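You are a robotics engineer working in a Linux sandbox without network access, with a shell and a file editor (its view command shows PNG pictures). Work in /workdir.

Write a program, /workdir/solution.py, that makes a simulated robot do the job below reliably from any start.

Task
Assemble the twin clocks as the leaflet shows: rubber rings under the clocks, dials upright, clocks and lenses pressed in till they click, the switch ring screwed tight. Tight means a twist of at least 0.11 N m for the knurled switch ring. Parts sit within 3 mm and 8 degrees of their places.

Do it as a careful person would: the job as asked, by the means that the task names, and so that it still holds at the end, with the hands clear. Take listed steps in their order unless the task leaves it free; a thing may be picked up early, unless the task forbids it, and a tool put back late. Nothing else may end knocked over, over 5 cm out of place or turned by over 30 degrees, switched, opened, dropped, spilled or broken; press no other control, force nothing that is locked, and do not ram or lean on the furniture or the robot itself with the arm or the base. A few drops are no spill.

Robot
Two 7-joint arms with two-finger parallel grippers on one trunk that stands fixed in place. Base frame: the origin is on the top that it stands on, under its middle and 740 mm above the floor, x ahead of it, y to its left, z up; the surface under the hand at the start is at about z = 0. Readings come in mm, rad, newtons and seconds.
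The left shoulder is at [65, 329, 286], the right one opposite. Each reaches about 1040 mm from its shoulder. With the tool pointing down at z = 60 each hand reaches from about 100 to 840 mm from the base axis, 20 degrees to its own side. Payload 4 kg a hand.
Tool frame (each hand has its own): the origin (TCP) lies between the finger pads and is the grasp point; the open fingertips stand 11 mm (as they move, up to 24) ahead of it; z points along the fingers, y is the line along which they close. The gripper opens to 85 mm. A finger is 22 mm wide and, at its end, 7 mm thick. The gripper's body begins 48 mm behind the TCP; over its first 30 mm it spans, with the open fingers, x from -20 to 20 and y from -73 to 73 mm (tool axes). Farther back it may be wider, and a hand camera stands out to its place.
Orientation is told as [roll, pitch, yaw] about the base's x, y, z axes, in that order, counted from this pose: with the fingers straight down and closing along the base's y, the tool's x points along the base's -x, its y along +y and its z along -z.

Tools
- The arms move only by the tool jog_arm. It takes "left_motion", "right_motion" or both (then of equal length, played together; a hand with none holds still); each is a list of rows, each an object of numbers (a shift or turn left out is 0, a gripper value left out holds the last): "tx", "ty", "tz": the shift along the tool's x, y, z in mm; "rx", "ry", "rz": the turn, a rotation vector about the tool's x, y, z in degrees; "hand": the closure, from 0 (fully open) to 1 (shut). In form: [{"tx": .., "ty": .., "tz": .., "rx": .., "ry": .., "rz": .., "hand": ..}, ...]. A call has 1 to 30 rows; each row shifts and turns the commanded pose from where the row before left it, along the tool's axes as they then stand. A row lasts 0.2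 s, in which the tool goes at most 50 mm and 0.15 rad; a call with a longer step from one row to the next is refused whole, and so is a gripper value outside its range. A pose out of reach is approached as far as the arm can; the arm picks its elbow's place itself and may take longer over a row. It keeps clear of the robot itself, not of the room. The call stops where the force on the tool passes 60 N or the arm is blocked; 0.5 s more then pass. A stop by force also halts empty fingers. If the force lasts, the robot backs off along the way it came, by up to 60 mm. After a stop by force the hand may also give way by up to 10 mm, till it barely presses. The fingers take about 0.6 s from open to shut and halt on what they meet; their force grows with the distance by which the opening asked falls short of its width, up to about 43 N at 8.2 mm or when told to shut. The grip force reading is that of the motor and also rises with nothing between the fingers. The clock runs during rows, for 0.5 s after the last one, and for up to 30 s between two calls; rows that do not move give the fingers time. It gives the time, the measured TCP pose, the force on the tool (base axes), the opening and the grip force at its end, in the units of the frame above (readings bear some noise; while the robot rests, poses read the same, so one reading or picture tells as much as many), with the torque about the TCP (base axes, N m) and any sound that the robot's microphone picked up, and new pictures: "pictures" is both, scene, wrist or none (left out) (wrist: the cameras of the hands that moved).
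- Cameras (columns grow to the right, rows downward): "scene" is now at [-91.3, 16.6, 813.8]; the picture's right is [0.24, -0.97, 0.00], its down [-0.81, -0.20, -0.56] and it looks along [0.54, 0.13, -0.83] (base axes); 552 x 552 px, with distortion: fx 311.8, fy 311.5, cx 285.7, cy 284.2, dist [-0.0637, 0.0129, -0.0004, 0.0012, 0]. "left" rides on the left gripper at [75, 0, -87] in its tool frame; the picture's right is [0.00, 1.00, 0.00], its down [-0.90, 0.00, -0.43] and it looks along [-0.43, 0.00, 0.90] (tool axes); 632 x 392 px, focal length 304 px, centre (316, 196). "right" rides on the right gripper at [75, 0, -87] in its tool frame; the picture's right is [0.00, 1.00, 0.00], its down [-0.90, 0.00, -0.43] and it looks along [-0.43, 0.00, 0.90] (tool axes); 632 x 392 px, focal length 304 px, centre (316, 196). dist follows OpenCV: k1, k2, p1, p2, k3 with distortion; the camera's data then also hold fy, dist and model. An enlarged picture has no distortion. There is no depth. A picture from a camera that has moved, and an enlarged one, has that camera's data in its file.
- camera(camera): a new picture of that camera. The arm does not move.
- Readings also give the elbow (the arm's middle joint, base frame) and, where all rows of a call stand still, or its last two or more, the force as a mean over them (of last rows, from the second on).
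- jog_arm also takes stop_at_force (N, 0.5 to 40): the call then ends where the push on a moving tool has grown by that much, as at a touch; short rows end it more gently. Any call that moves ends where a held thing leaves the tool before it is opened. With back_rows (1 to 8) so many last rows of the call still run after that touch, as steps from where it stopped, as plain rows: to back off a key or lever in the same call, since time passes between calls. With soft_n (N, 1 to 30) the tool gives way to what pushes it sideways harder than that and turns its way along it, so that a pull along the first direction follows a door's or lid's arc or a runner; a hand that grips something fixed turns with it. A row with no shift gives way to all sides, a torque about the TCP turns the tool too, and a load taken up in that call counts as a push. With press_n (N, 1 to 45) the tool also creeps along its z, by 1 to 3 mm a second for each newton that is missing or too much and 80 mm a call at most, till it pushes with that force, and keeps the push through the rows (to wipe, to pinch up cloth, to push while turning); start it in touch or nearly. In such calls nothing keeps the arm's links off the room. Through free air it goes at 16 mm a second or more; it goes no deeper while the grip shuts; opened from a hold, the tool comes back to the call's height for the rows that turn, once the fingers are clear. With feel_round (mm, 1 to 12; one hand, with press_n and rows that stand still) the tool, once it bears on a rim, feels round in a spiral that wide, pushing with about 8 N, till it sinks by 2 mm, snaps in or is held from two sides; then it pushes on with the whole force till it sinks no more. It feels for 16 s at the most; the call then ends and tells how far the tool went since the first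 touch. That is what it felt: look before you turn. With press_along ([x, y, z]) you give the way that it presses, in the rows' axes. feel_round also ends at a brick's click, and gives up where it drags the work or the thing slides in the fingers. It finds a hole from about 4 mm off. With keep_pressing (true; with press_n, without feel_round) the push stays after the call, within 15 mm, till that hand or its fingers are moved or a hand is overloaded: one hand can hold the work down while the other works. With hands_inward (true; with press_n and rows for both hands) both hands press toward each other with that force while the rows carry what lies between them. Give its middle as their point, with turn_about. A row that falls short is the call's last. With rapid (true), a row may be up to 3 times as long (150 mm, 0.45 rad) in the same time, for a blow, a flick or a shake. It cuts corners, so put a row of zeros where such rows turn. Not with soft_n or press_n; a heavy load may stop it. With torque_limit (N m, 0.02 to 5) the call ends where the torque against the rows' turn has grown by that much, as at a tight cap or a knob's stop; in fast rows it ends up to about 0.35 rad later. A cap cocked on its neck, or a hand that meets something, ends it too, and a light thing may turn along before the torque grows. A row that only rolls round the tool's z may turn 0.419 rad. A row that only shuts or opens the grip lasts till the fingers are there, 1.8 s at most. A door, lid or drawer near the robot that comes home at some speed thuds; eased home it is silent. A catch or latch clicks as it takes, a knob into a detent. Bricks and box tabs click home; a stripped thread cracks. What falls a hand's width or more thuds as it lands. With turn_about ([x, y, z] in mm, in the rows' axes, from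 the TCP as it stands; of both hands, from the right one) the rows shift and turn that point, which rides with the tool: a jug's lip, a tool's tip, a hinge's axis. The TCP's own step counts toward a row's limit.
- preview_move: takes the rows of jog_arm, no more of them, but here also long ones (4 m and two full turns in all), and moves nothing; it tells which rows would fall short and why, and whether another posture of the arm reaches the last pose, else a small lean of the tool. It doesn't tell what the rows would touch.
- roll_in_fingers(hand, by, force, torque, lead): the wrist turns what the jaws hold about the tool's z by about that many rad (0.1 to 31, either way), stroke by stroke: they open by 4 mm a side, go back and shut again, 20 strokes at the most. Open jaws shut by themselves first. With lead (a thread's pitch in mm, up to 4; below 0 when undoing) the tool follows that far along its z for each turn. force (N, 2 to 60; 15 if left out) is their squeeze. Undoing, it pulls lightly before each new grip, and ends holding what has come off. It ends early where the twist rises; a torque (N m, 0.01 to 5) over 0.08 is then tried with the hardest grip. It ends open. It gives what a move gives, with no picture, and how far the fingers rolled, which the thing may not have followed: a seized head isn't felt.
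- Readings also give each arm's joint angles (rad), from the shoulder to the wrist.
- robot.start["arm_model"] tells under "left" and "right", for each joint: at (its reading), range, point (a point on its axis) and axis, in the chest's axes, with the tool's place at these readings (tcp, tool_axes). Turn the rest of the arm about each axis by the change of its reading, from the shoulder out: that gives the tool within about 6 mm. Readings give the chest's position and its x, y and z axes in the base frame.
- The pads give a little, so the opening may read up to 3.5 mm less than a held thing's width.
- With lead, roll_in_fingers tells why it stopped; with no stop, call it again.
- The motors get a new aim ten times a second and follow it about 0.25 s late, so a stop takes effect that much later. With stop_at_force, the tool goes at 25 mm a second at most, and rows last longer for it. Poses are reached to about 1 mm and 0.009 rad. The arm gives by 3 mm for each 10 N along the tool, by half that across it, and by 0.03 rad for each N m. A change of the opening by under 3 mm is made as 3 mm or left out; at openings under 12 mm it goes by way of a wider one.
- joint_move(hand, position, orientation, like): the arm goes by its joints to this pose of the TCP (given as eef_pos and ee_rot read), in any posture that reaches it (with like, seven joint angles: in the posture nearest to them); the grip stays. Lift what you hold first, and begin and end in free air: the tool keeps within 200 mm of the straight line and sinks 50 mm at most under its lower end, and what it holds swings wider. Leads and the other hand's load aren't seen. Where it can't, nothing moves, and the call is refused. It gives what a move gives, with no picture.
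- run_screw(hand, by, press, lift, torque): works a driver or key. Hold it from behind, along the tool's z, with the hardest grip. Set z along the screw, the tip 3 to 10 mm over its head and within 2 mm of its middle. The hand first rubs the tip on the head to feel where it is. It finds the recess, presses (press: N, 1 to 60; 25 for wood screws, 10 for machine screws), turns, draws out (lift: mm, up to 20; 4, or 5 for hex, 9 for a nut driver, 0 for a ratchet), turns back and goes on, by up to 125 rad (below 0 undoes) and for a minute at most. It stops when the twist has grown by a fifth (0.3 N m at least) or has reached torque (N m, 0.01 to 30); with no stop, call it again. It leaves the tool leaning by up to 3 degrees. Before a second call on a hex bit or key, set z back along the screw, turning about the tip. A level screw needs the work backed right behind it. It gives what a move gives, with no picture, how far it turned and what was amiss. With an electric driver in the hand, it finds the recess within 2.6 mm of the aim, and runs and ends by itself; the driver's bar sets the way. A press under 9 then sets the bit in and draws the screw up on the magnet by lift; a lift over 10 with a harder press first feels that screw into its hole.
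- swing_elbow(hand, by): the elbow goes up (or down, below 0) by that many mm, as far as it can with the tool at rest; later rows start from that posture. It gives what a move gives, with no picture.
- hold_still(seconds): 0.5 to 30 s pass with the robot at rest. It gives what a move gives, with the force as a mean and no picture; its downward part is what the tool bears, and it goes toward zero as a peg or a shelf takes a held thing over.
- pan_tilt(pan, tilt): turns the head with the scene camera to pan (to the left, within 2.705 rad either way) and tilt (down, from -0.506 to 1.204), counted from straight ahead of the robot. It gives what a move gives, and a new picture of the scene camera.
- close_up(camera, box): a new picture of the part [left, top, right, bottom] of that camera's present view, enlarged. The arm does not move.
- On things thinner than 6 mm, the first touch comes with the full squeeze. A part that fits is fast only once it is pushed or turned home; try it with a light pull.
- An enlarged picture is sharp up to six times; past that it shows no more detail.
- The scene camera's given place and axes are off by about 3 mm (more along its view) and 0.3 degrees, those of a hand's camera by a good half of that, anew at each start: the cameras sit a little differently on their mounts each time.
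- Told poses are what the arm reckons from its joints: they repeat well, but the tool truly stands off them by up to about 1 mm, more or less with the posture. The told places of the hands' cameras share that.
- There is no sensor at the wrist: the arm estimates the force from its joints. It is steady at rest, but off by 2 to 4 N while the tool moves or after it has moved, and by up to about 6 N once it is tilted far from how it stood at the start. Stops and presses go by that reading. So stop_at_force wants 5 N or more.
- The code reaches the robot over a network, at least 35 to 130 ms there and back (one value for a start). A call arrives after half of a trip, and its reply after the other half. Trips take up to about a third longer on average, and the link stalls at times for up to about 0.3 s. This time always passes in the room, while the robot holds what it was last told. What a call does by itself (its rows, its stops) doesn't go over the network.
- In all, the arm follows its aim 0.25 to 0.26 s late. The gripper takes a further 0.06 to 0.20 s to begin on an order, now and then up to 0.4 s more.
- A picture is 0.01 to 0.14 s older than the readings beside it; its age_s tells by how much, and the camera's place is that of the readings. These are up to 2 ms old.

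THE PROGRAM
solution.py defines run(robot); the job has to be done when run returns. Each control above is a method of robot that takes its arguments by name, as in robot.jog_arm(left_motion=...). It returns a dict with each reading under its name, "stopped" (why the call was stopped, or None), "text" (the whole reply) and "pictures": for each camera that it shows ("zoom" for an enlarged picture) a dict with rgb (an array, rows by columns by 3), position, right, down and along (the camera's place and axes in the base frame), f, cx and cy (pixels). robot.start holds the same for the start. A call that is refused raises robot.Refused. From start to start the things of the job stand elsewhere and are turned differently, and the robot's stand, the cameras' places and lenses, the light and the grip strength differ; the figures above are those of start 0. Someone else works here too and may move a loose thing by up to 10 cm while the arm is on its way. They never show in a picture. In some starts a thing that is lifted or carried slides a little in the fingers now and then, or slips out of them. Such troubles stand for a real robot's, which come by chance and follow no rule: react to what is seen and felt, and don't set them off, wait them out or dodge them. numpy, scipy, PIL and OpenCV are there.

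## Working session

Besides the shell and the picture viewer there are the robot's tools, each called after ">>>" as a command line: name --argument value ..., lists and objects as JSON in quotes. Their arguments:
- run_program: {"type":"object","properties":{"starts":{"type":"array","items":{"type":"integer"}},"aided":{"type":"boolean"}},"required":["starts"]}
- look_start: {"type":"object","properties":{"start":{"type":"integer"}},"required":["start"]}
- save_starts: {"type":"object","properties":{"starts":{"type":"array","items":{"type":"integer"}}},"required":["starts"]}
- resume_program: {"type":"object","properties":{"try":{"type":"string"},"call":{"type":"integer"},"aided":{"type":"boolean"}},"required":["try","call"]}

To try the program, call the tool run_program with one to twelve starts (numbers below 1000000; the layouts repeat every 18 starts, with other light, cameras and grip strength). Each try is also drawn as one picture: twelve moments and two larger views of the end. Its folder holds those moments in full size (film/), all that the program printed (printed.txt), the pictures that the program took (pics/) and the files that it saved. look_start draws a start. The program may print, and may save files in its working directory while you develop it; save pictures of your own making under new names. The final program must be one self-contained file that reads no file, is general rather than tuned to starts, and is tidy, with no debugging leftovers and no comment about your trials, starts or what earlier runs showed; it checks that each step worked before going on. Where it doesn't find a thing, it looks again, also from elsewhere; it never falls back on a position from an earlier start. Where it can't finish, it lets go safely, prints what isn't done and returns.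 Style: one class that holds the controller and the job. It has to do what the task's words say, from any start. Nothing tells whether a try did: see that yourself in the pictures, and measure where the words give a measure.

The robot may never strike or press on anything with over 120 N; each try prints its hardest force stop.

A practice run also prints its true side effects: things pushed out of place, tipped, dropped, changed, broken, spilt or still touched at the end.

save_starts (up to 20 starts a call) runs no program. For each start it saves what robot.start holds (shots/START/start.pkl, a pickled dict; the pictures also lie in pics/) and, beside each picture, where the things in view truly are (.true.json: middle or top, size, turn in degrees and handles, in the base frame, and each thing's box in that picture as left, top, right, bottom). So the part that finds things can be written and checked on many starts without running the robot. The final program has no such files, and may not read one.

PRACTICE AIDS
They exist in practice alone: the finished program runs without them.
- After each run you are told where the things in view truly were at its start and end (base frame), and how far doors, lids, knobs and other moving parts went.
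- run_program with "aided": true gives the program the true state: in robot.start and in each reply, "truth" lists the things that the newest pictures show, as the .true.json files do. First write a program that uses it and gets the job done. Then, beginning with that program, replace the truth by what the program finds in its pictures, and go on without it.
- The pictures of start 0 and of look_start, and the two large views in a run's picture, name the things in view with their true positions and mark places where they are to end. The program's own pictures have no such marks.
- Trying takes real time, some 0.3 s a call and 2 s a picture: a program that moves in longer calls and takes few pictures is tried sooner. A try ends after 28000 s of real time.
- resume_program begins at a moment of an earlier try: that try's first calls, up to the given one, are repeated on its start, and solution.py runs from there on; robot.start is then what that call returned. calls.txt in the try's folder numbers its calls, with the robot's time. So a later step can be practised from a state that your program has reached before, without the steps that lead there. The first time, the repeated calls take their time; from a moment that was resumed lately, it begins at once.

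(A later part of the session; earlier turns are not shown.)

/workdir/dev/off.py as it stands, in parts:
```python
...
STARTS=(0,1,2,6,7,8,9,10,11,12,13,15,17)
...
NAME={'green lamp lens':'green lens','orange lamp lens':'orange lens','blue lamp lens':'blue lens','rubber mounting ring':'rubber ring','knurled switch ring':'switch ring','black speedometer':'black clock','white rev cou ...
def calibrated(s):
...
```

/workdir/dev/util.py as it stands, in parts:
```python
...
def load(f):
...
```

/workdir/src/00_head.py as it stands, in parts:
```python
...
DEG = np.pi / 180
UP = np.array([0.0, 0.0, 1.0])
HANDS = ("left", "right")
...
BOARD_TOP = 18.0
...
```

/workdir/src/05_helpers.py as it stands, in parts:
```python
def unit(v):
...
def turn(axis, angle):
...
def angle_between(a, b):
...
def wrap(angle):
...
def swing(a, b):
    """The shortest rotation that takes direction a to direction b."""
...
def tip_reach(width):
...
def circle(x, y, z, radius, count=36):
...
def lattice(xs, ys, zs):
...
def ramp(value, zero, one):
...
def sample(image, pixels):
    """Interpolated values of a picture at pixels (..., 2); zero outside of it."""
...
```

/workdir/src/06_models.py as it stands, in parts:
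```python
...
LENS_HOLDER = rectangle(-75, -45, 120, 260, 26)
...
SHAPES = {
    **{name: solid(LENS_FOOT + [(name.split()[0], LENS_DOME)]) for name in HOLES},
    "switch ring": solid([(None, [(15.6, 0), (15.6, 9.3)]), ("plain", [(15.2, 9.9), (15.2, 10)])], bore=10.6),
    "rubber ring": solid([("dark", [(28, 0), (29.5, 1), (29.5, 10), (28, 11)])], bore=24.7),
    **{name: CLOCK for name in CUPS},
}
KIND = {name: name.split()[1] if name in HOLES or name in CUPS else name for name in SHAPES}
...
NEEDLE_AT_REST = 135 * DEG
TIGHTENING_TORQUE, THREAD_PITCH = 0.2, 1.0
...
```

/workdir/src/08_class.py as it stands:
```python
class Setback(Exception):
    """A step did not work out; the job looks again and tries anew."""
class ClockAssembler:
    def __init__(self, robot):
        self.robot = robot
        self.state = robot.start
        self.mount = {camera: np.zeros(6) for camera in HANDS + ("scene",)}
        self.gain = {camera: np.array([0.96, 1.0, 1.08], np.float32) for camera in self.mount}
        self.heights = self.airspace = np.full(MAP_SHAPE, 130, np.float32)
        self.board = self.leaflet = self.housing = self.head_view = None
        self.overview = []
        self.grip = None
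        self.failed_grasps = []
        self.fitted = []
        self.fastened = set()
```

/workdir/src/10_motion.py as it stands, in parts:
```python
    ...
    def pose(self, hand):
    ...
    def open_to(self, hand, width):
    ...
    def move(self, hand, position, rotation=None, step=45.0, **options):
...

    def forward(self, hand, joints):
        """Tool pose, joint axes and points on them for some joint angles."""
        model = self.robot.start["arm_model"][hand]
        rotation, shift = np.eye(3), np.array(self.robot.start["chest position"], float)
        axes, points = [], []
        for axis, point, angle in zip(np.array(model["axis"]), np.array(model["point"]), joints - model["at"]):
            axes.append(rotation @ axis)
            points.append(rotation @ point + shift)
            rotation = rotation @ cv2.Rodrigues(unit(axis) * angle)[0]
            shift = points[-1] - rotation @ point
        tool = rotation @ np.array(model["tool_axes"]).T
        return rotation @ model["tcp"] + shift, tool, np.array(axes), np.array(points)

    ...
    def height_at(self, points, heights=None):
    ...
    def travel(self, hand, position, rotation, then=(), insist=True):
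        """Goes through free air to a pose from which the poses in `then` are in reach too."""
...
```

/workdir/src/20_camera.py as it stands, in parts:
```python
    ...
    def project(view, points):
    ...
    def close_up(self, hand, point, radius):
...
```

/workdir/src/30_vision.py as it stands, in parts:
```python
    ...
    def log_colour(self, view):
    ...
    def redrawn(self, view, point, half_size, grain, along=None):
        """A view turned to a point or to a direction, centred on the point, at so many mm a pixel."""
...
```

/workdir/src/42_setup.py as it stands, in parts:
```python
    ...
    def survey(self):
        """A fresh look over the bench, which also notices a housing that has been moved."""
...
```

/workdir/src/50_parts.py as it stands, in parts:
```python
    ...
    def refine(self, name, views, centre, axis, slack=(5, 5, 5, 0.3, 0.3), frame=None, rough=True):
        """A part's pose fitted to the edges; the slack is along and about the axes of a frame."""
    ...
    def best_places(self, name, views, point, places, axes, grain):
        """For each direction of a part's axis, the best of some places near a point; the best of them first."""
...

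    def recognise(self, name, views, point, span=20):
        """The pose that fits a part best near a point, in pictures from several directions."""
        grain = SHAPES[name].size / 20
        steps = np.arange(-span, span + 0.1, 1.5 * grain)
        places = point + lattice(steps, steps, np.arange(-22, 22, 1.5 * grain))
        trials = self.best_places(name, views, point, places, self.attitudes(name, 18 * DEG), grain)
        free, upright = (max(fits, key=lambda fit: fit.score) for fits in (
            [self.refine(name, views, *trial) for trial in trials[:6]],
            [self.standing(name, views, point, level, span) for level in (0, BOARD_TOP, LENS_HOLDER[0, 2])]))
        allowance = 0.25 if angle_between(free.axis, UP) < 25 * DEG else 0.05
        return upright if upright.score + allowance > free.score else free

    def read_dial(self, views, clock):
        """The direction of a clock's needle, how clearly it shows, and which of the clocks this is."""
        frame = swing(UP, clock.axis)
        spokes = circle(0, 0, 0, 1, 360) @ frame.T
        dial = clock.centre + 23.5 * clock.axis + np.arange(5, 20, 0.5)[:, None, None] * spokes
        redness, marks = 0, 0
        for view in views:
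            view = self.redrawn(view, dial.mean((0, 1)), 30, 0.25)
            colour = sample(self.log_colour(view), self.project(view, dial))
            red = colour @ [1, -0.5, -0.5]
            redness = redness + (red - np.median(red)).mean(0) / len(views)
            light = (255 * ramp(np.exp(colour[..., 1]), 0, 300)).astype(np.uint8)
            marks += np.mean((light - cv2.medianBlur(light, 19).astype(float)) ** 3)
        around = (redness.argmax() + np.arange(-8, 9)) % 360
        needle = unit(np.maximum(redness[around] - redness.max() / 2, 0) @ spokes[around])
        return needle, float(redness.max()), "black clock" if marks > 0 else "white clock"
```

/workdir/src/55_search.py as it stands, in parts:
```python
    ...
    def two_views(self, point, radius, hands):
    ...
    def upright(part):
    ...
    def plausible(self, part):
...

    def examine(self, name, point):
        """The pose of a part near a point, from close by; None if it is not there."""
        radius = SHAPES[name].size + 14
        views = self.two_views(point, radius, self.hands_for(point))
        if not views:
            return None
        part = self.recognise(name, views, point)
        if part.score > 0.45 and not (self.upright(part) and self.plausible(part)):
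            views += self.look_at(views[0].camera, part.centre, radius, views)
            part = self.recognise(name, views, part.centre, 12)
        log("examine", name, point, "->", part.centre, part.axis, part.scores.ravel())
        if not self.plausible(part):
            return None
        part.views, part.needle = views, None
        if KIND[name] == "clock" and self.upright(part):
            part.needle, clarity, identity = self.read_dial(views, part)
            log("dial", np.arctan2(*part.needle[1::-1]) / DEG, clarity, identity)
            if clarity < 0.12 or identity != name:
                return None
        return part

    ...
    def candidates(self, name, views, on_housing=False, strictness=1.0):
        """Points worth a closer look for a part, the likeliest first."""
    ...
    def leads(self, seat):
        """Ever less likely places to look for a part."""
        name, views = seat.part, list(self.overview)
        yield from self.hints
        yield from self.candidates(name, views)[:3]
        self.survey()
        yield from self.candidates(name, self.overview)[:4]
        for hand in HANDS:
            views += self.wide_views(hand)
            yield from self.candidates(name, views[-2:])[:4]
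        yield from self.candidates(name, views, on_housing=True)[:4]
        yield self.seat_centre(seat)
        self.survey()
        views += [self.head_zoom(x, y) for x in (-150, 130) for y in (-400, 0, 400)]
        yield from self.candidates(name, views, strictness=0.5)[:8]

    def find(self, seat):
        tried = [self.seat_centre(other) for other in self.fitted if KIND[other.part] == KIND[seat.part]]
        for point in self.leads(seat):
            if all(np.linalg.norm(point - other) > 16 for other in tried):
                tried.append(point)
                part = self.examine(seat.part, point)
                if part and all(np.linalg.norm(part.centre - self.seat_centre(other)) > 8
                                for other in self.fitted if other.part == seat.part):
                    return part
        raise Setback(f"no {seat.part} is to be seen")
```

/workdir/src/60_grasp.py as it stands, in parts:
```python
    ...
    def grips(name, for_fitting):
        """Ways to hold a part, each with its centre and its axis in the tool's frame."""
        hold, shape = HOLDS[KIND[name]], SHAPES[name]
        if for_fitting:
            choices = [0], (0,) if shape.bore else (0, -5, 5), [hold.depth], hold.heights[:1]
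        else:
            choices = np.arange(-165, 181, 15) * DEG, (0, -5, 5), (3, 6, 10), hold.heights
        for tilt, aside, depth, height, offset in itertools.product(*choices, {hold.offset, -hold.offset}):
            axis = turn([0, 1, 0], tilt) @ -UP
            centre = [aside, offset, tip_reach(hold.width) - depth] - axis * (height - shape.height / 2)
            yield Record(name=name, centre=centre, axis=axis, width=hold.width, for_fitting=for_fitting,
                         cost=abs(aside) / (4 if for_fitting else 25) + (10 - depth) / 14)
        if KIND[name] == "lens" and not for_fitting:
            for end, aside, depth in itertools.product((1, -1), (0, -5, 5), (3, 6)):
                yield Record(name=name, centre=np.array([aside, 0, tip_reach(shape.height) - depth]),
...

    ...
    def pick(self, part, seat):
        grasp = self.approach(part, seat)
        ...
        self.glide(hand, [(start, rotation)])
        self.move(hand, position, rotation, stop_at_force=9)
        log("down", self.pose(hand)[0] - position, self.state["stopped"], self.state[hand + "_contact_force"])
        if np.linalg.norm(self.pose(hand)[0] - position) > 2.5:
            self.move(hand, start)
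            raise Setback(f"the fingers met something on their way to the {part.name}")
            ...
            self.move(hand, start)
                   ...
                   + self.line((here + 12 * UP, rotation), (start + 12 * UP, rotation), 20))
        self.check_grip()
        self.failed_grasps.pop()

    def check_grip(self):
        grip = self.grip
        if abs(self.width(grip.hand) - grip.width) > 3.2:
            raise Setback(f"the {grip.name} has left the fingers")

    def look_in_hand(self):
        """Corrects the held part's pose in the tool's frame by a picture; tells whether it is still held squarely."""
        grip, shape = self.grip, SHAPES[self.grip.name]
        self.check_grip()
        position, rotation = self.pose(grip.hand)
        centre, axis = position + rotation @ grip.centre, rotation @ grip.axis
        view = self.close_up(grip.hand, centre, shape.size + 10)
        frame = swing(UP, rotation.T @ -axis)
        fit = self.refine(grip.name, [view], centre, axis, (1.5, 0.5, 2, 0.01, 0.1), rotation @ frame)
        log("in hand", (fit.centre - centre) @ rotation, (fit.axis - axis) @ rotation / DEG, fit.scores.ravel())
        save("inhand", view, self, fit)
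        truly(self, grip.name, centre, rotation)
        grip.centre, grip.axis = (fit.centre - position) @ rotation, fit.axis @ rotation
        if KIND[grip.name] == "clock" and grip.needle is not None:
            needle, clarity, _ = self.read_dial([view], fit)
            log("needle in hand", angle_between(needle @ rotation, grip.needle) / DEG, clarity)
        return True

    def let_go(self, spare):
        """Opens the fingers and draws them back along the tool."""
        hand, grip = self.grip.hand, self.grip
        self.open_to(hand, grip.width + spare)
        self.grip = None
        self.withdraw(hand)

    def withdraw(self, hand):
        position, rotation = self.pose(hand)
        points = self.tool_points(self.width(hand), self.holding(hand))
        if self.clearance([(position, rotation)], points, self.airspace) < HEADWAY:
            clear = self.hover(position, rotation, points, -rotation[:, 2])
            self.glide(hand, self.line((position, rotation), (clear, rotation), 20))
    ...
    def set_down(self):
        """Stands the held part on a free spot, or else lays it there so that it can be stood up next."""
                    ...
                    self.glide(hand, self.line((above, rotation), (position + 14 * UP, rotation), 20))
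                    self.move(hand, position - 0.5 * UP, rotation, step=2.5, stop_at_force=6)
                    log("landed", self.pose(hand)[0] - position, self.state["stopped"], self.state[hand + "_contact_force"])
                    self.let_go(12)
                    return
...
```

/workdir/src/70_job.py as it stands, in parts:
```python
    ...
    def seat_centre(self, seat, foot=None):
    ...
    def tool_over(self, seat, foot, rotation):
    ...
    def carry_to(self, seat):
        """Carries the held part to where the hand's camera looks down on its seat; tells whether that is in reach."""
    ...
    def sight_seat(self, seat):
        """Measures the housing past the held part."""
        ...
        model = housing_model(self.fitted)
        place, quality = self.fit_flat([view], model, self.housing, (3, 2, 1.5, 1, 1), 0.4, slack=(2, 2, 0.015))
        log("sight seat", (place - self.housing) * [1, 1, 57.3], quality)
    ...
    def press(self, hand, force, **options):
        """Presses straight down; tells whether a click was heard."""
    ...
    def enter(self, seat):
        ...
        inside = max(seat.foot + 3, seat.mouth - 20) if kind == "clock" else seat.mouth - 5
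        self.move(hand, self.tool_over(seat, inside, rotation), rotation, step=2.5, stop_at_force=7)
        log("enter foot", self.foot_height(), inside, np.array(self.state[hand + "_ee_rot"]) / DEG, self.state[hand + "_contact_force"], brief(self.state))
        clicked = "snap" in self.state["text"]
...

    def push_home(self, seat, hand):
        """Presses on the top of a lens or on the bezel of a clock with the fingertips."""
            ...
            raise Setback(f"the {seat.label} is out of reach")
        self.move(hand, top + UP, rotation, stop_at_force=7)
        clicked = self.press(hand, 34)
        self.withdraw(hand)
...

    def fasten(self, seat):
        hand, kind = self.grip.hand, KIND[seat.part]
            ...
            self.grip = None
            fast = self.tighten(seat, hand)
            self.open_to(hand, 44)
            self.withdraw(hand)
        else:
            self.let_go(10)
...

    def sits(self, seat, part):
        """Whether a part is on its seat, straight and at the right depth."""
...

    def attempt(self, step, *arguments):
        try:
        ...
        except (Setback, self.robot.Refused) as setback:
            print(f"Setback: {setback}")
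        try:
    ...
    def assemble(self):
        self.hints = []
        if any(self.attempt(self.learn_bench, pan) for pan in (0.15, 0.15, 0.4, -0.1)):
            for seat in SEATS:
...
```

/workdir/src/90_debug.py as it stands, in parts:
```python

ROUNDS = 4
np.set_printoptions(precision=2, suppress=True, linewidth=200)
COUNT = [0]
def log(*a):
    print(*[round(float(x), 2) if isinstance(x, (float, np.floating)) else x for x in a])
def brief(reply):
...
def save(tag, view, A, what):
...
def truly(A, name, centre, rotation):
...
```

View /workdir/v/a.png

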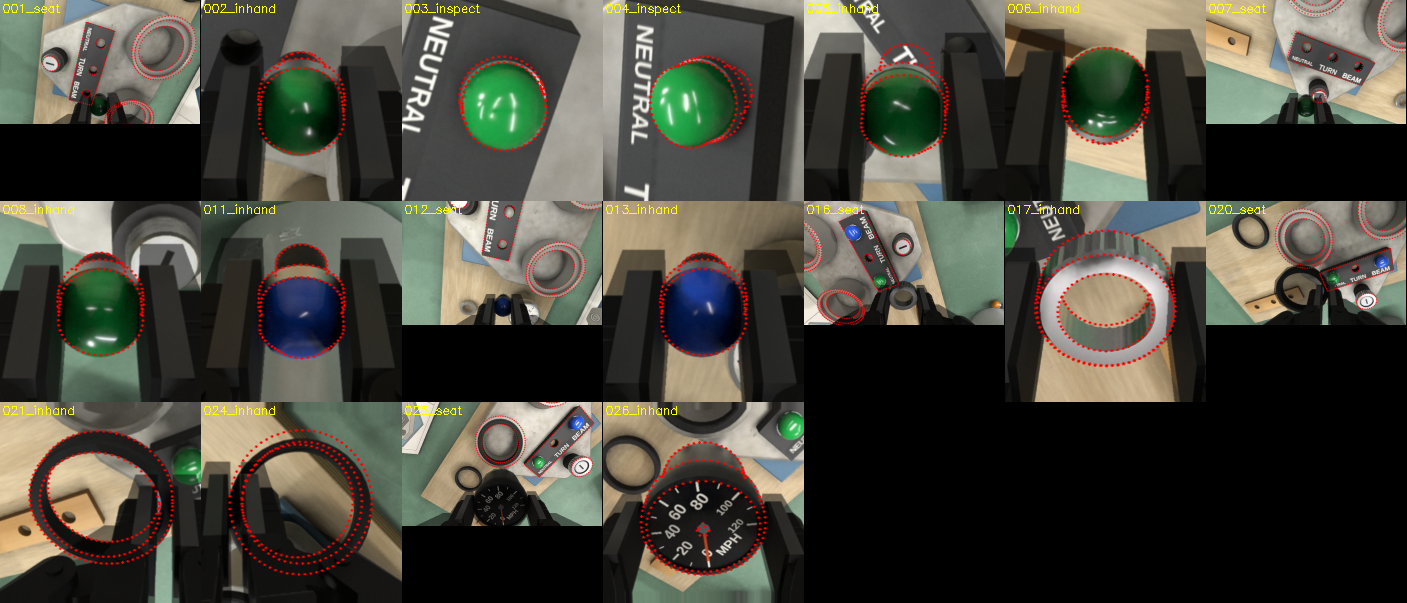

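```bash
cd /workdir && grep -h -B3 "left the" runs/018_start3/printed.txt | cut -c1-150; python - <<'EOF'
p='/workdir/src/50_parts.py'; s=open(p).read()
a=s.index("    def read_dial")
s=s[:a]+'''    def read_dial(self, views, clock):
        """The direction of a clock's needle, how clearly it shows, and which of the clocks this is."""
        spokes = circle(0, 0, 0, 1, 360) @ swing(UP, clock.axis).T
        hub = clock.centre + 23.5 * clock.axis
        lines = (hub + np.arange(4, 20, 0.5)[:, None, None, None] * spokes
                 + np.arange(-2.5, 2.6, 0.25)[:, None, None] * np.cross(clock.axis, spokes))
        needle, clarity, marks = 0, 0, 0
        for view in views:
            view = self.redrawn(view, hub, 30, 0.25)
            colour = sample(self.log_colour(view), self.project(view, lines))
            red = colour @ [1, -0.5, -0.5]
            red = red - np.median(red)
            redness = np.sqrt(np.maximum(red, 0)).mean(0) ** 2
            around = (redness.max(0).argmax() + np.arange(-15, 16)) % 360
            weights = np.maximum(redness[:, around] - 0.7 * redness.max(), 0).sum(0)
            needle = needle + unit(weights @ spokes[around] + 1e-12) * redness.max() ** 2
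            clarity = max(clarity, float(redness.max()))
            light = (255 * ramp(np.exp(colour[:, 10, :, 1]), 0, 300)).astype(np.uint8)
            marks += np.mean((light - cv2.medianBlur(light, 19).astype(float)) ** 3)
        return unit(needle + 1e-12), clarity, "black clock" if marks > 0 else "white clock"

'''
open(p,'w').write(s)
EOF
cat > dev/t2.py <<'EOF'
from off import *
rng=np.random.default_rng(1); E=[]
for s in STARTS:
    A,D=calibrated(s)
    for t,vs in D['parts']:
        n=NAME[t['name']]
        if 'clock' in n and t['tilt']==0:
            e=[]
            for k in range(3):
                f=Record(centre=np.array(t['centre'])+rng.normal(0,1,3)*(k>0),axis=UP)
                for V in (vs[:2],vs[:1],vs[1:2]):
                    nd,cl,who=A.read_dial(V,f); e.append(wrap(np.arctan2(nd[1],nd[0])-(t['yaw']+225)*DEG)/DEG)
                    if who!=n or cl<0.2: print('who',s,n,len(V),who,cl)
            E.append(e)
E=np.array(E); print(E.mean(0),E.std(0),np.abs(E).max(0),sep='\n')
A=ClockAssembler(Fake)
for f in sorted(glob.glob('runs/018*/*inhand.pkl')):
    v,w=pickle.load(open(f,'rb'))
    if 'clock' in w.name: nd,cl,who=A.read_dial([v],w); print(f,np.arctan2(nd[1],nd[0])/DEG-225,cl,who)
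EOF
python dev/t2.py; grep -h -A1 "in hand \[" runs/018_start12/printed.txt runs/018_start3/printed.txt | grep TRUE | tail -7
```

```text
who 0 black clock 1 black clock 0.07081374816515772
who 0 black clock 1 black clock 0.06846056905435359
who 0 black clock 1 black clock 0.069061674907932
who 8 white clock 1 white clock 0.18695040133043003
who 8 white clock 1 white clock 0.18803067097632237
who 8 white clock 1 white clock 0.17544132771984408
who 9 black clock 1 black clock 0.06465008413989122
who 9 black clock 1 black clock 0.0655422497622512
who 9 black clock 1 black clock 0.07100642898248459
who 10 black clock 1 black clock 0.11146734004057518
who 10 black clock 1 black clock 0.10751872524295072
who 10 black clock 1 black clock 0.09498190741129012
who 11 black clock 1 black clock 0.1900516914139043
who 12 black clock 1 black clock 0.1897157376937855
who 12 black clock 1 black clock 0.17416717730583323
who 17 black clock 1 black clock 0.022536222642613308
who 17 black clock 1 black clock 0.013135438245261479
who 17 black clock 1 black clock 0.023257494692083387
[-0.02 -0.01  0.02  0.07  0.07 -6.81  0.16  0.18  0.02]
[ 0.29  0.29  0.47  0.5   0.51 31.54  0.65  0.67  0.85]
[  0.6    0.59   1.08   1.29   1.31 151.33   1.88   1.87   2.47]
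runs/018_start12/026_inhand.pkl -88.51853256933606 0.9326804678910507 black clock
runs/018_start3/026_inhand.pkl -52.948596316102226 0.9746116593029973 black clock
runs/018_start3/027_inhand.pkl -58.830871751021675 1.1251181756172068 black clock
runs/018_start3/029_inhand.pkl -93.96464834861305 0.6909424425053988 black clock
runs/018_start3/033_inhand.pkl -90.79356006741025 0.8727199626371633 white clock
   TRUE [ 0.34  0.13 -0.69] tilt 0 yaw -89.0
   TRUE [ 0.27 -1.6  -1.31] tilt 1 yaw -90.0
   TRUE [ 0.53 -1.42 -0.1 ] tilt 1 yaw -89.0
   TRUE [-0.31 -0.05  0.  ] tilt 0 yaw -53.0
   TRUE [ 0.49 -0.14  0.  ] tilt 0 yaw -58.0
   TRUE [ 0.4   0.63 -0.4 ] tilt 0 yaw -94.0
   TRUE [ 0.31  0.35 -0.3 ] tilt 0 yaw -91.0
```

```bash
cd /workdir && python - <<'EOF'
p='/workdir/src/10_motion.py'; s=open(p).read()
s=s.replace("""    def forward(self, hand, joints):""","""    def feel_towards(self, hand, position, rotation, step=45.0):
        \"\"\"Goes on till a touch stops the tool twice at one place; tells how far short it ends.\"\"\"
        for _ in range(4):
            before = self.pose(hand)[0]
            stopped = self.move(hand, position, rotation, step, stop_at_force=8)
            if "left the tool" in (self.state["stopped"] or ""):
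                raise Setback("the part has slipped out of the fingers")
            if not stopped or np.linalg.norm(self.pose(hand)[0] - before) < 1:
                break
            step = 2.0
        return float(np.linalg.norm(self.pose(hand)[0] - position))

    def forward(self, hand, joints):""")
open(p,'w').write(s)

p='/workdir/src/50_parts.py'; s=open(p).read()
s=s.replace("def recognise(self, name, views, point, span=20):","def recognise(self, name, views, point, span=20, levels=(0, BOARD_TOP)):")
s=s.replace("for level in (0, BOARD_TOP, LENS_HOLDER[0, 2])]","for level in levels]")
open(p,'w').write(s)

p='/workdir/src/55_search.py'; s=open(p).read()
s=s.replace('''    def examine(self, name, point):
        """The pose of a part near a point, from close by; None if it is not there."""
        radius = SHAPES[name].size + 14
''','''    def examine(self, seat, point):
        """The pose of a seat's part near a point, from close by; None if it is not there."""
        name = seat.part
        radius = SHAPES[name].size + 14
        levels = {0.0, BOARD_TOP, *self.height_at(point + circle(0, 0, 0, 10, 4)).tolist()}
        if np.linalg.norm(point - self.seat_centre(seat)) < 25:
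            levels = {seat.foot + 1.5, seat.mouth}
        levels = [level for level in levels if abs(level + SHAPES[name].height / 2 - point[2]) < 45]
''')
s=s.replace("        if not views:\n            return None\n        part = self.recognise(name, views, point)","        if not views or not levels:\n            return None\n        part = self.recognise(name, views, point, 20, levels)")
s=s.replace("part.centre, 12)","part.centre, 12, levels)")
s=s.replace("part = self.examine(seat.part, point)","part = self.examine(seat, point)")
s=s.replace("if clarity < 0.12 or identity != name:","if clarity < 0.08 or identity != name:")
s=s.replace("""        yield from self.hints
        yield from self.candidates(name, views)[:3]
        self.survey()
""","""        if seat.label in self.begun:
            yield self.seat_centre(seat)
        yield from self.candidates(name, views)[:3]
        if self.lost_at is not None:
            yield self.lost_at
        self.survey()
""")
open(p,'w').write(s)

p='/workdir/src/08_class.py'; s=open(p).read()
s=s.replace("        self.fastened = set()\n","        self.begun, self.fastened = set(), set()\n        self.lost_at = None\n")
open(p,'w').write(s)

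p='/workdir/src/60_grasp.py'; s=open(p).read()
s=s.replace("""        if for_fitting:
            choices = [0], (0,) if shape.bore else (0, -5, 5), [hold.depth], hold.heights[:1]
        else:
            choices = np.arange(-165, 181, 15) * DEG, (0, -5, 5), (3, 6, 10), hold.heights
""","""        asides = (0,) if shape.bore else (0, -5, 5)
        if for_fitting:
            choices = [0], asides, [hold.depth], hold.heights[:1]
        else:
            choices = np.arange(-165, 181, 15) * DEG, asides, (3, 6, 10), hold.heights
""")
s=s.replace("""        self.move(hand, position, rotation, stop_at_force=9)
        log("down", self.pose(hand)[0] - position, self.state["stopped"], self.state[hand + "_contact_force"])
        if np.linalg.norm(self.pose(hand)[0] - position) > 2.5:
""","""        if self.feel_towards(hand, position, rotation) > 2.5:
            log("down", self.pose(hand)[0] - position)
""")
s=s.replace("""                    self.move(hand, position - 0.5 * UP, rotation, step=2.5, stop_at_force=6)
                    log("landed", self.pose(hand)[0] - position, self.state["stopped"], self.state[hand + "_contact_force"])
""","""                    self.feel_towards(hand, position - 0.5 * UP, rotation, 3)
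                    log("landed", self.pose(hand)[0] - position)
""")
s=s.replace("""        grip = self.grip
        if abs(self.width(grip.hand) - grip.width) > 3.2:
""","""        grip = self.grip
        log("width", self.width(grip.hand))
        if abs(self.width(grip.hand) - grip.width) > 3.2:
""")
a=s.index("    def look_in_hand"); b=s.index("    def let_go")
s=s[:a]+'''    def look_in_hand(self):
        """Corrects the held part's pose in the tool's frame by a picture, and notes if it has slid too far."""
        grip, shape = self.grip, SHAPES[self.grip.name]
        self.check_grip()
        position, rotation = self.pose(grip.hand)
        centre, axis = position + rotation @ grip.centre, rotation @ grip.axis
        view = self.close_up(grip.hand, centre, shape.size + 12)
        frame, slack = rotation @ swing(UP, grip.axis), (1.5, 0.5, 2, 0.01, 0.03)
        fit = self.refine(grip.name, [view], centre, axis, slack, frame)
        log("in hand", (fit.centre - centre) @ rotation, (fit.axis - axis) @ rotation / DEG, fit.scores.ravel())
        places = centre + lattice(np.arange(-5, 5.1, 0.5), [0], np.arange(-3, 8.1, 0.5)) @ rotation.T
        axes = [turn(rotation[:, 1], angle * DEG) @ axis for angle in range(-40, 41, 8)]
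        slid = max((self.refine(grip.name, [view], *trial, slack, frame)
                    for trial in self.best_places(grip.name, [view], centre, places, axes, shape.size / 40)[:3]),
                   key=lambda other: other.score)
        log("   slid", (slid.centre - centre) @ rotation, (slid.axis - axis) @ rotation / DEG, slid.scores.ravel())
        fit = slid if slid.score > fit.score + 0.15 else fit
        save("inhand", view, self, fit)
        truly(self, grip.name, centre, rotation)
        if fit.scores[0, 0] < 0.25:
            grip.for_fitting = False
            return
        grip.centre, grip.axis = (fit.centre - position) @ rotation, fit.axis @ rotation
        grip.for_fitting &= angle_between(grip.axis, -UP) < 10 * DEG and np.linalg.norm(fit.centre - centre) < 5
        if grip.needle is not None:
            needle, clarity, _ = self.read_dial([view], fit)
            log("needle in hand", angle_between(needle @ rotation, grip.needle) / DEG, clarity)
            grip.needle = needle @ rotation if clarity > 0.2 else grip.needle

'''+s[b:]
open(p,'w').write(s)

p='/workdir/src/70_job.py'; s=open(p).read()
s=s.replace("(3, 2, 1.5, 1, 1), 0.4, slack=(2, 2, 0.015))","(4, 3, 2.5, 2, 1.5, 1, 1), 0.4, slack=(3, 3, 0.02))")
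s=s.replace("""        self.move(hand, self.tool_over(seat, inside, rotation), rotation, step=2.5, stop_at_force=7)
""","""        self.check_grip()
        self.begun.add(seat.label)
        self.feel_towards(hand, self.tool_over(seat, inside, rotation), rotation, 3)
""")
s=s.replace("""        self.move(hand, top + UP, rotation, stop_at_force=7)
""","""        self.feel_towards(hand, top + UP, rotation)
""")
a=s.index("    def sits"); b=s.index("    def attempt")
s=s[:a]+'''    def dial_error(self, needle):
        return abs(wrap(np.arctan2(*needle[1::-1]) - self.housing[2] - NEEDLE_AT_REST))

    def inspect(self, seat, hands):
        """Looks at a seat from two sides; tells whether its part is on it as it should be."""
        centre, kind = self.seat_centre(seat), KIND[seat.part]
        views = self.two_views(centre, SHAPES[seat.part].size + 14, hands)
        if not views:
            raise Setback(f"the {seat.label} can not be looked at")
        part = self.refine(seat.part, views, centre, UP, (2, 2, 2, 0.06, 0.06))
        for view in views: save("inspect", view, self, part)
        miss, tilt = part.centre - centre, angle_between(part.axis, UP)
        log("sits?", seat.label, miss, tilt / DEG, part.scores.ravel())
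        if kind == "clock":
            needle, clarity, _ = self.read_dial(views, part)
            log("dial error", self.dial_error(needle) / DEG, clarity)
            if clarity > 0.1 and self.dial_error(needle) > 7 * DEG:
                return False
        depth, lean = (2.5, 4 * DEG) if SHAPES[seat.part].bore else (4.5, 8 * DEG)
        return self.plausible(part) and np.linalg.norm(miss[:2]) < 3.5 and abs(miss[2]) < depth and tilt < lean

    def finish_in_place(self, seat, part):
        """Fastens a part that is on its seat already; tells whether that was what it needed."""
        hand, kind = part.views[0].camera, KIND[seat.part]
        miss = part.centre - self.seat_centre(seat)
        if np.linalg.norm(miss[:2]) > 3.5 or miss[2] > 5 or not self.upright(part):
            return False
        if kind == "rubber ring":
            return self.inspect(seat, [hand])
        if kind == "clock" and self.dial_error(part.needle) > 5 * DEG:
            return False
        if seat.label in self.fastened:
            return True
        if kind == "switch ring":
            self.open_to(hand, 44)
            self.lower_onto(seat, hand, part.centre[2] - 3 + tip_reach(31), 30)
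            return self.tighten(seat, hand)
        return self.push_home(seat, hand)

    def advance(self, seat):
        """One round towards filling a seat: fetch the part, then fit it or set it down for a better grasp."""
        self.survey()
        if not self.grip:
            part = self.find(seat)
            if self.finish_in_place(seat, part):
                self.fitted.append(seat)
                return
            self.begun.discard(seat.label)
            self.fastened.discard(seat.label)
            self.lost_at = None
            self.pick(part, seat)
        hand = self.grip.hand
        if self.grip.for_fitting and self.grip.name == seat.part and self.carry_to(seat):
            self.sight_seat(seat)
            self.look_in_hand()
            if self.grip.for_fitting:
                self.fasten(seat)
                if seat.label not in self.fastened or not self.inspect(seat, [hand, *HANDS]):
                    raise Setback(f"the {seat.label} is not home")
                self.fitted.append(seat)
                return
        else:
            self.look_in_hand()
        self.set_down()

    def recover(self):
        """After a setback: notes a part that is lost, and lifts both hands clear."""
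        grip = self.grip
        if grip:
            self.state = self.robot.hold_still(seconds=1.5)
            log("recover width", self.width(grip.hand), self.pose(grip.hand)[0], brief(self.state))
            if abs(self.width(grip.hand) - grip.width) > 3.2:
                position, rotation = self.pose(grip.hand)
                below = position + rotation @ grip.centre
                self.lost_at = np.r_[below[:2], self.height_at(below) + SHAPES[grip.name].height / 2]
                self.open_to(grip.hand, grip.width + 15)
                self.grip = None
        for hand in HANDS:
            self.withdraw(hand)

'''+s[b:]
a=s.index("    def push_home"); b=s.index("    def fasten")
s=s[:a]+'''    def lower_onto(self, seat, hand, height, start):
        """Brings the empty, upright tool down over a seat."""
        rotation = swing(self.pose(hand)[1][:, 2], -UP) @ self.pose(hand)[1]
        position = np.r_[self.seat_centre(seat)[:2], height]
        if not self.travel(hand, position + start * UP, rotation, [(position, rotation)]):
            raise Setback(f"the {seat.label} is out of reach")
        self.feel_towards(hand, position, rotation)

    def push_home(self, seat, hand):
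        """Presses on the top of a lens or on the bezel of a clock with the fingertips."""
        width = 44 if KIND[seat.part] == "clock" else 0
        self.open_to(hand, width)
        self.lower_onto(seat, hand, seat.foot + SHAPES[seat.part].height + tip_reach(width) + 2, 30)
        clicked = self.press(hand, 34)
        self.withdraw(hand)
        return clicked

    def tighten(self, seat, hand):
        """Screws the switch ring down; tells whether the twist rose to the torque."""
        tight = False
        for _ in range(4):
            if not tight:
                self.state = self.robot.roll_in_fingers(hand=hand, by=10, force=30, lead=THREAD_PITCH,
                                                        torque=TIGHTENING_TORQUE)
                log("roll", self.pose(hand)[0], brief(self.state))
                tight = "rose to the torque" in self.state["text"]
        self.open_to(hand, 44)
        self.withdraw(hand)
        return tight

'''+s[b:]
s=s.replace("""            fast = self.tighten(seat, hand)
            self.open_to(hand, 44)
            self.withdraw(hand)
""","""            fast = self.tighten(seat, hand)
""")
s=s.replace("        self.hints = []\n","")
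s=s.replace("""print(f"Setback: {setback}")""","""log(f"Setback: {setback}")""")
open(p,'w').write(s)

p='/workdir/src/90_debug.py'; s=open(p).read()
s=s.replace("ROUNDS = 4","ROUNDS = 7")
s=s.replace("else x for x in a])","else x for x in a], file=LOG, flush=True)").replace("COUNT = [0]","COUNT = [0]\nLOG = open('log.txt', 'w')")
s+='''_shortfall = ClockAssembler.shortfall
def _logged(self, hand, path):
    text = _shortfall(self, hand, path)
    if text:
        log("   objection", hand, path[-1][0].round(), path[-1][1][:, 2], path[-1][1][:, 0], " ".join(text.split())[:260])
    return text
ClockAssembler.shortfall = _logged
_routes = ClockAssembler.routes
def _r(self, hand, goal):
    n = 0
    for path in _routes(self, hand, goal):
        n += 1
        yield path
    if not n:
        log("   no route", hand, goal[0], goal[1][:, 2], goal[1][:, 0], "from", self.pose(hand)[0])
ClockAssembler.routes = _r
'''
open(p,'w').write(s)
EOF
sh build.sh; cat > dev/sum.sh <<'EOF'
for d in /workdir/runs/$1*/; do echo "== $(basename $d)"; grep -E "^(-----|Setback|set down|recover)" $d/log.txt | cut -c1-${2:-120} | awk '/^-----/{printf "%s[%s %s] ", (n?"":""), $2, $NF; next}{print "\n   " $0}'; echo; tail -1 $d/printed.txt; done
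EOF
```

```text
(no output)
```

>>> run_program --starts '[0,2,6,7]' --aided true

```text
start 0: the program ran to its end; ended at 702 s after 665 calls; force stops 0; side effects: none; picture: runs/019_start0/film.png
truly, at the start (base frame, mm): clock housing middle [319.0, 150.0, 59.0], turned -90.0 degrees; rubber mounting ring middle [411.0, 402.0, 24.0], turned 107.0 degrees; rubber mounting ring middle [361.0, 293.0, 24.0], turned -90.0 degrees; green lamp lens middle [261.0, 340.0, 30.0], turned -90.0 degrees; orange lamp lens middle [326.0, 361.0, 30.0], turned 124.0 degrees; blue lamp lens middle [149.0, 379.0, 12.0], turned -105.0 degrees; black speedometer middle [345.0, -94.0, 42.0], turned -141.0 degrees; white rev counter middle [366.0, 5.0, 42.0], turned -115.0 degrees; knurled switch ring middle [266.0, -30.0, 23.0], turned -90.0 degrees; clocks leaflet middle [580.0, 183.0, 133.0], turned -88.0 degrees; clock parts board middle [321.0, 150.0, 13.0], turned -90.0 degrees; water tub middle [516.0, 650.0, 28.0], turned -90.0 degrees
truly, at the end (base frame, mm): clock housing middle [319.0, 151.0, 59.0], turned -90.0 degrees; rubber mounting ring middle [369.0, 200.0, 100.0], turned 110.0 degrees; rubber mounting ring middle [369.0, 100.0, 100.0], turned -90.0 degrees; green lamp lens middle [304.0, 187.0, 79.0], turned -91.0 degrees; orange lamp lens middle [303.0, 151.0, 79.0], turned 125.0 degrees; blue lamp lens middle [149.0, 379.0, 12.0], turned -105.0 degrees; black speedometer middle [370.0, 200.0, 95.0], turned -90.0 degrees; white rev counter middle [369.0, 100.0, 95.0], turned -90.0 degrees; knurled switch ring middle [252.0, 151.0, 91.0], turned -90.0 degrees; yellow duster middle [359.0, -393.0, 22.0], its own corners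 [[418.0, -370.0, 5.0], [465.0, -434.0, 17.0], [309.0, -335.0, 43.0], [354.0, -303.0, 1.0]], 20% lying open; water tub middle [516.0, 650.0, 28.0], turned -90.0 degrees
Not done: blue lens

start 2: the program ran to its end; ended at 900 s after 575 calls; force stops 0; side effects: none; picture: runs/019_start2/film.png
truly, at the start (base frame, mm): clock housing middle [319.0, 50.0, 59.0], turned -90.0 degrees; rubber mounting ring middle [361.0, 285.0, 24.0], turned -90.0 degrees; rubber mounting ring middle [361.0, 193.0, 24.0], turned -90.0 degrees; green lamp lens middle [195.0, 220.0, 9.0], turned 99.0 degrees; orange lamp lens middle [193.0, 191.0, 9.0], turned -89.0 degrees; blue lamp lens middle [261.0, 285.0, 30.0], turned -90.0 degrees; black speedometer middle [410.0, -200.0, 42.0], turned 141.0 degrees; white rev counter middle [415.0, -94.0, 42.0], turned 116.0 degrees; knurled switch ring middle [266.0, -130.0, 23.0], turned -90.0 degrees; clocks leaflet middle [598.0, 56.0, 133.0], turned -95.0 degrees; clock parts board middle [321.0, 50.0, 13.0], turned -90.0 degrees; water tub middle [516.0, 550.0, 28.0], turned -90.0 degrees
truly, at the end (base frame, mm): clock housing middle [319.0, 50.0, 59.0], turned -90.0 degrees; rubber mounting ring middle [369.0, 101.0, 100.0], turned -91.0 degrees; rubber mounting ring middle [370.0, 0.0, 100.0], turned -90.0 degrees; green lamp lens middle [303.0, 86.0, 79.0], turned 0.0 degrees; orange lamp lens middle [303.0, 50.0, 79.0], turned -175.0 degrees; blue lamp lens middle [303.0, 14.0, 79.0], turned -90.0 degrees; black speedometer middle [369.0, 100.0, 95.0], turned -90.0 degrees; white rev counter middle [369.0, 0.0, 95.0], turned -90.0 degrees; knurled switch ring middle [252.0, 50.0, 91.0],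 turned -90.0 degrees; yellow duster middle [359.0, -493.0, 22.0], its own corners [[418.0, -470.0, 5.0], [465.0, -534.0, 17.0], [309.0, -435.0, 43.0], [354.0, -403.0, 1.0]], 20% lying open; water tub middle [516.0, 550.0, 28.0], turned -90.0 degrees
The twin clocks are assembled.

start 6: the program ran to its end; ended at 684 s after 495 calls; force stops 0; side effects: none; picture: runs/019_start6/film.png
truly, at the start (base frame, mm): clock housing middle [294.0, 35.0, 59.0], turned 75.0 degrees; rubber mounting ring middle [339.0, 280.0, 24.0], turned 149.0 degrees; rubber mounting ring middle [384.0, 197.0, 24.0], turned 177.0 degrees; green lamp lens middle [223.0, 245.0, 30.0], turned -92.0 degrees; orange lamp lens middle [222.0, 200.0, 30.0], turned -92.0 degrees; blue lamp lens middle [131.0, 287.0, 12.0], turned -123.0 degrees; black speedometer middle [229.0, -195.0, 42.0], turned 13.0 degrees; white rev counter middle [424.0, -163.0, 27.0], turned 92.0 degrees; knurled switch ring middle [217.0, -125.0, 23.0], turned -92.0 degrees; clock parts board middle [277.0, 53.0, 13.0], turned -92.0 degrees; clocks leaflet middle [549.0, 162.0, 133.0], turned -85.0 degrees
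truly, at the end (base frame, mm): clock housing middle [295.0, 35.0, 59.0], turned 75.0 degrees; rubber mounting ring middle [234.0, 0.0, 100.0], turned 150.0 degrees; rubber mounting ring middle [259.0, 96.0, 100.0], turned 177.0 degrees; green lamp lens middle [301.0, -4.0, 79.0], turned -94.0 degrees; orange lamp lens middle [310.0, 31.0, 79.0], turned -91.0 degrees; black speedometer middle [233.0, -1.0, 96.0], turned 74.0 degrees; white rev counter middle [424.0, -163.0, 27.0], turned 92.0 degrees; knurled switch ring middle [359.0, 18.0, 91.0], turned -94.0 degrees; clock parts board middle [277.0, 53.0, 13.0], turned -92.0 degrees; water tub middle [466.0, 550.0, 28.0], turned -90.0 degrees; yellow duster middle [309.0, -493.0, 22.0], its own corners [[368.0, -470.0, 5.0], [415.0, -534.0, 17.0], [259.0, -435.0, 43.0], [304.0, -403.0, 1.0]], 20% lying open; clocks leaflet middle [549.0, 162.0, 133.0], turned -85.0 degrees
Not done: black clock, white clock

start 7: the program ran to its end; ended at 581 s after 579 calls; force stops 0; side effects: none; picture: runs/019_start7/film.png
truly, at the start (base frame, mm): clock housing middle [319.0, 100.0, 59.0], turned -90.0 degrees; rubber mounting ring middle [425.0, 341.0, 24.0], turned 117.0 degrees; rubber mounting ring middle [361.0, 243.0, 24.0], turned -90.0 degrees; green lamp lens middle [309.0, 344.0, 30.0], turned -165.0 degrees; orange lamp lens middle [296.0, 303.0, 30.0], turned 44.0 degrees; blue lamp lens middle [199.0, 301.0, 12.0], turned -140.0 degrees; black speedometer middle [309.0, -148.0, 42.0], turned 80.0 degrees; white rev counter middle [464.0, -44.0, 30.0], turned 160.0 degrees; knurled switch ring middle [266.0, -80.0, 23.0], turned -90.0 degrees; clocks leaflet middle [586.0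, 104.0, 133.0], turned -89.0 degrees; clock parts board middle [321.0, 100.0, 13.0], turned -90.0 degrees
truly, at the end (base frame, mm): clock housing middle [319.0, 100.0, 59.0], turned -90.0 degrees; rubber mounting ring middle [370.0, 50.0, 100.0], turned 117.0 degrees; rubber mounting ring middle [370.0, 150.0, 100.0], turned -90.0 degrees; green lamp lens middle [303.0, 136.0, 79.0], turned -165.0 degrees; orange lamp lens middle [303.0, 100.0, 79.0], turned 44.0 degrees; blue lamp lens middle [303.0, 64.0, 79.0], turned -141.0 degrees; black speedometer middle [369.0, 150.0, 95.0], turned -90.0 degrees; white rev counter middle [369.0, 50.0, 95.0], turned -90.0 degrees; knurled switch ring middle [252.0, 100.0, 91.0], turned -88.0 degrees; yellow duster middle [359.0, -443.0, 22.0], its own corners [[418.0, -420.0, 5.0], [465.0, -484.0, 17.0], [309.0, -385.0, 43.0], [354.0, -353.0, 1.0]], 20% lying open; water tub middle [516.0, 600.0, 28.0], turned -90.0 degrees
The twin clocks are assembled.
```

```bash
cd /workdir; sh dev/sum.sh 019; sed -n '/^----- switch/,$p' runs/019_start6/log.txt | grep -v -E "^(survey|width)" | sed -n '/^----- black/,$p' | cut -c1-330 | head -50; grep -c objection runs/019*/log.txt
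```

```text
== 019_start0
[green 39.7] [orange 74.5] [blue 111.0] 
   Setback: the blue lens is no longer where it was
[blue 149.7] 
   Setback: the blue lens is no longer where it was
[blue 187.0] 
   Setback: the blue lens lies where no hand can grasp it
[blue 221.8] 
   Setback: the blue lens lies where no hand can grasp it
[blue 257.2] 
   Setback: the blue lens lies where no hand can grasp it
[blue 294.5] 
   Setback: the blue lens lies where no hand can grasp it
[blue 329.6] 
   Setback: the blue lens lies where no hand can grasp it
[switch 365.8] [rubber 507.5] [rubber 560.3] [black 591.2] 
   Setback: there is no place in reach to set the black clock down

   recover width 56.0 [290.  -93.1 230.1] []
[black 639.3] [white 668.3] 
Not done: blue lens
== 019_start2
[green 43.4] 
   Setback: the fingers met something on their way to the green lens
[green 75.2] 
   Setback: the fingers met something on their way to the green lens
[green 117.1] 
   set down at [320.82 241.35  18.  ] tool z [-0.01 -0.01 -1.  ] axis [-0.87 -0.5   0.  ]
[green 164.8] 
   set down at [ 351.3  -103.61   18.  ] tool z [-0.  0. -1.] axis [-0.87  0.5   0.  ]
[green 213.0] 
   set down at [ 336.4  -178.63   18.  ] tool z [-0.  0. -1.] axis [-0.5   0.87 -0.  ]
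[green 249.7] 
   set down at [ 351.3  -103.61   18.  ] tool z [-0.35  0.6  -0.72] axis [-0. -0.  1.]
[green 301.2] [orange 341.7] 
   set down at [ 351.3  -103.61   18.  ] tool z [-0.  0. -1.] axis [-0.87  0.5   0.  ]
[orange 391.5] 
   set down at [ 351.38 -163.61   18.  ] tool z [ 0.01 -0.01 -1.  ] axis [-0.5   0.87 -0.  ]
[orange 429.4] 
   set down at [ 351.3  -103.61   18.  ] tool z [-0.35  0.62 -0.7 ] axis [ 0. -0.  1.]
[orange 478.4] [blue 520.4] [switch 560.2] [rubber 702.5] [rubber 740.7] [black 778.5] 
   Setback: the housing is not where it was

   recover width 55.5 [415.2  80.6 184.1] []
[black 808.3] 
   Setback: the housing is not where it was

   recover width 55.5 [416.4  79.1 188.3] []
[black 822.4] [white 847.8] 
The twin clocks are assembled.
== 019_start6
[green 41.0] [orange 76.8] [blue 115.3] 
   Setback: the fingers met something on their way to the blue lens
[blue 144.0] 
   set down at [295.97 198.32  18.  ] tool z [-0.36  0.36 -0.86] axis [0. 0. 1.]
[blue 192.8] [switch 232.8] [rubber 373.3] [rubber 409.7] [black 443.6] 
   Setback: the left arm was stopped on its way: stopped in row 4 (left hand): the held thing left the tool; the commanded 

   recover width 0.0 [233.3  -0.3 172.6] []
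[black 471.8] 
   Setback: the right arm was stopped on its way: stopped in row 7 (right hand): the arm was blocked (forearm on something 
[black 491.2] 
   Setback: the right arm was stopped on its way: stopped in row 18 (right hand): the arm was blocked (forearm on something
[black 508.9] 
   Setback: the right arm was stopped on its way: stopped in row 11 (right hand): the arm was blocked (forearm on something
[black 524.2] 
   Setback: the right arm was stopped on its way: stopped in row 9 (right hand): the arm was blocked (forearm on something 
[black 543.7] 
   Setback: the right arm was stopped on its way: stopped in row 14 (right hand): the arm was blocked (forearm on something
[black 560.2] 
   Setback: the right arm was stopped on its way: stopped in row 12 (right hand): the arm was blocked (forearm on something
[white 576.0] 
   Setback: the right arm was stopped on its way: stopped in row 15 (right hand): the arm was blocked (forearm on something
[white 592.9] 
   Setback: the right arm was stopped on its way: stopped in row 12 (right hand): the arm was blocked (forearm on something
[white 608.2] 
   Setback: the right arm was stopped on its way: stopped in row 14 (right hand): the arm was blocked (forearm on something
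[white 623.5] 
   Setback: the right arm was stopped on its way: stopped in row 13 (right hand): the arm was blocked (forearm on something
[white 637.8] 
   Setback: the right arm was stopped on its way: stopped in row 14 (right hand): the arm was blocked (forearm on something
[white 652.8] 
   Setback: the right arm was stopped on its way: stopped in row 13 (right hand): the arm was blocked (forearm on something
[white 667.5] 
   Setback: the right arm was stopped on its way: stopped in row 14 (right hand): the arm was blocked (forearm on something

Not done: black clock, white clock
== 019_start7
[green 38.8] [orange 68.9] [blue 113.9] [switch 159.3] [rubber 302.3] [rubber 333.6] [black 365.9] 
   Setback: there is no place in reach to set the black clock down

   recover width 55.1 [ 290.3 -109.3  230. ] []
[black 413.8] [white 446.4] 
   set down at [380.61 -99.75  18.  ] tool z [-0.43  0.75 -0.5 ] axis [ 0. -0.  1.]
[white 497.8] 
   set down at [290.57 -84.99  18.  ] tool z [-0.  0. -1.] axis [-0.  0.  1.]
[white 533.0] 
The twin clocks are assembled.
----- black clock 443.6
examine black clock [ 231.59 -191.87   53.  ] -> [ 229.23 -194.55   42.  ] [ 0. -0.  1.] [0.78 0.39 0.75 0.49]
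dial -121.56 0.77 black clock
grasps True 24 ['l0.4', 'l0.4', 'l0.4', 'l0.4']
grasp left [ 0.    0.   31.59] [ 0.  0. -1.] tool z [-0.  0. -1.] x [-0.35 -0.94 -0.  ] 73 0.36
confirm [-0.44 -0.03 -0.  ] [0.71 0.41]
closed 55.9 30.3 [0.0, 0.7, 0.2]
sight seat [-0.84 -0.02 -0.03] 0.73
in hand [0.06 0.3  3.12] [ 0.43 -0.22  0.  ] [0.52 0.52]
   slid [4.07 0.36 1.23] [ 8.23 -0.05  0.61] [0.48 0.51]
   TRUE [0.35 0.1  6.9 ] tilt 0 yaw 69.0
needle in hand 6.64 1.15
Setback: the left arm was stopped on its way: stopped in row 4 (left hand): the held thing left the tool; the commanded pose is now the measured one
recover width 0.0 [233.3  -0.3 172.6] []
----- black clock 471.8
examine black clock [ 422.14 -160.22   35.  ] -> [ 423.34 -162.24   27.17] [0.99 0.06 0.13] [0.41 0.44 0.52 0.07 0.57 0.35]
grasps True 0 []
grasps False 30 ['r0.8', 'r0.9', 'r0.9', 'r0.9']
Setback: the right arm was stopped on its way: stopped in row 7 (right hand): the arm was blocked (forearm on something outside); the commanded pose is now the measured one
----- black clock 491.2
   no route right [ 310. -520.  290.] [ 0.  0. -1.] [-0.34  0.94  0.  ] from [ 487.5 -187.   118.9]
examine black clock [ 422.09 -160.23   35.  ] -> [ 423.53 -162.24   26.79] [0.99 0.07 0.12] [0.58 0.3  0.52 0.42 0.44 0.39]
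grasps True 0 []
grasps False 30 ['r0.9', 'r0.9', 'r1.0', 'r1.0']
Setback: the right arm was stopped on its way: stopped in row 18 (right hand): the arm was blocked (forearm on something outside); the commanded pose is now the measured one
----- black clock 508.9
   no route right [ 310. -520.  290.] [ 0.  0. -1.] [-0.34  0.94  0.  ] from [ 488.  -192.5  132.9]
examine black clock [ 420.57 -160.46   35.  ] -> [ 423.13 -162.15   26.95] [0.99 0.06 0.12] [0.59 0.45 0.59 0.22 0.38 0.4 ]
grasps True 0 []
grasps False 30 ['r0.8', 'r0.9', 'r0.9', 'r0.9']
Setback: the right arm was stopped on its way: stopped in row 11 (right hand): the arm was blocked (forearm on something outside); the commanded pose is now the measured one
----- black clock 524.2
   no route right [ 310. -520.  290.] [ 0.  0. -1.] [-0.34  0.94  0.  ] from [ 470.4 -179.1  117.4]
examine black clock [ 520.02 -190.78   35.  ] -> [ 497.28 -175.63   22.04] [-0.89 -0.04  0.46] [ 0.1  -0.12  0.26 -0.07]
examine black clock [ 420.66 -160.46   35.  ] -> [ 423.24 -162.08   26.92] [0.99 0.06 0.12] [0.6  0.23 0.61 0.44 0.38 0.43]
grasps True 0 []
grasps False 30 ['r0.8', 'r0.9', 'r0.9', 'r0.9']
Setback: the right arm was stopped on its way: stopped in row 9 (right hand): the arm was blocked (forearm on something outside); the commanded pose is now the measured one
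----- black clock 543.7
   no route right [ 310. -520.  290.] [ 0.  0. -1.] [-0.34  0.94  0.  ] from [ 477.6 -178.1  121.3]
examine black clock [ 420.56 -160.46   35.  ] -> [ 423.5  -162.06   26.61] [0.99 0.06 0.12] [0.62 0.21 0.54 0.42 0.49 0.39]
grasps True 0 []
grasps False 30 ['r0.8', 'r0.9', 'r0.9', 'r1.0']
Setback: the right arm was stopped on its way: stopped in row 14 (right hand): the arm was blocked (forearm on something outside); the commanded pose is now the measured one
----- black clock 560.2
   no route right [ 310. -520.  290.] [ 0.  0. -1.] [-0.34  0.94  0.  ] from [ 468.1 -192.1  120.1]
examine black clock [ 420.56 -160.46   35.  ] -> [ 423.25 -162.2    26.76] [0.99 0.06 0.12] [0.6  0.45 0.59 0.2  0.45 0.43]
grasps True 0 []
grasps False 30 ['r0.8', 'r0.9', 'r0.9', 'r0.9']
Setback: the right arm was stopped on its way: stopped in row 12 (right hand): the arm was blocked (forearm on something outside); the commanded pose is now the measured one
runs/019_start0/log.txt:195
runs/019_start2/log.txt:21
runs/019_start6/log.txt:7
runs/019_start7/log.txt:180
```

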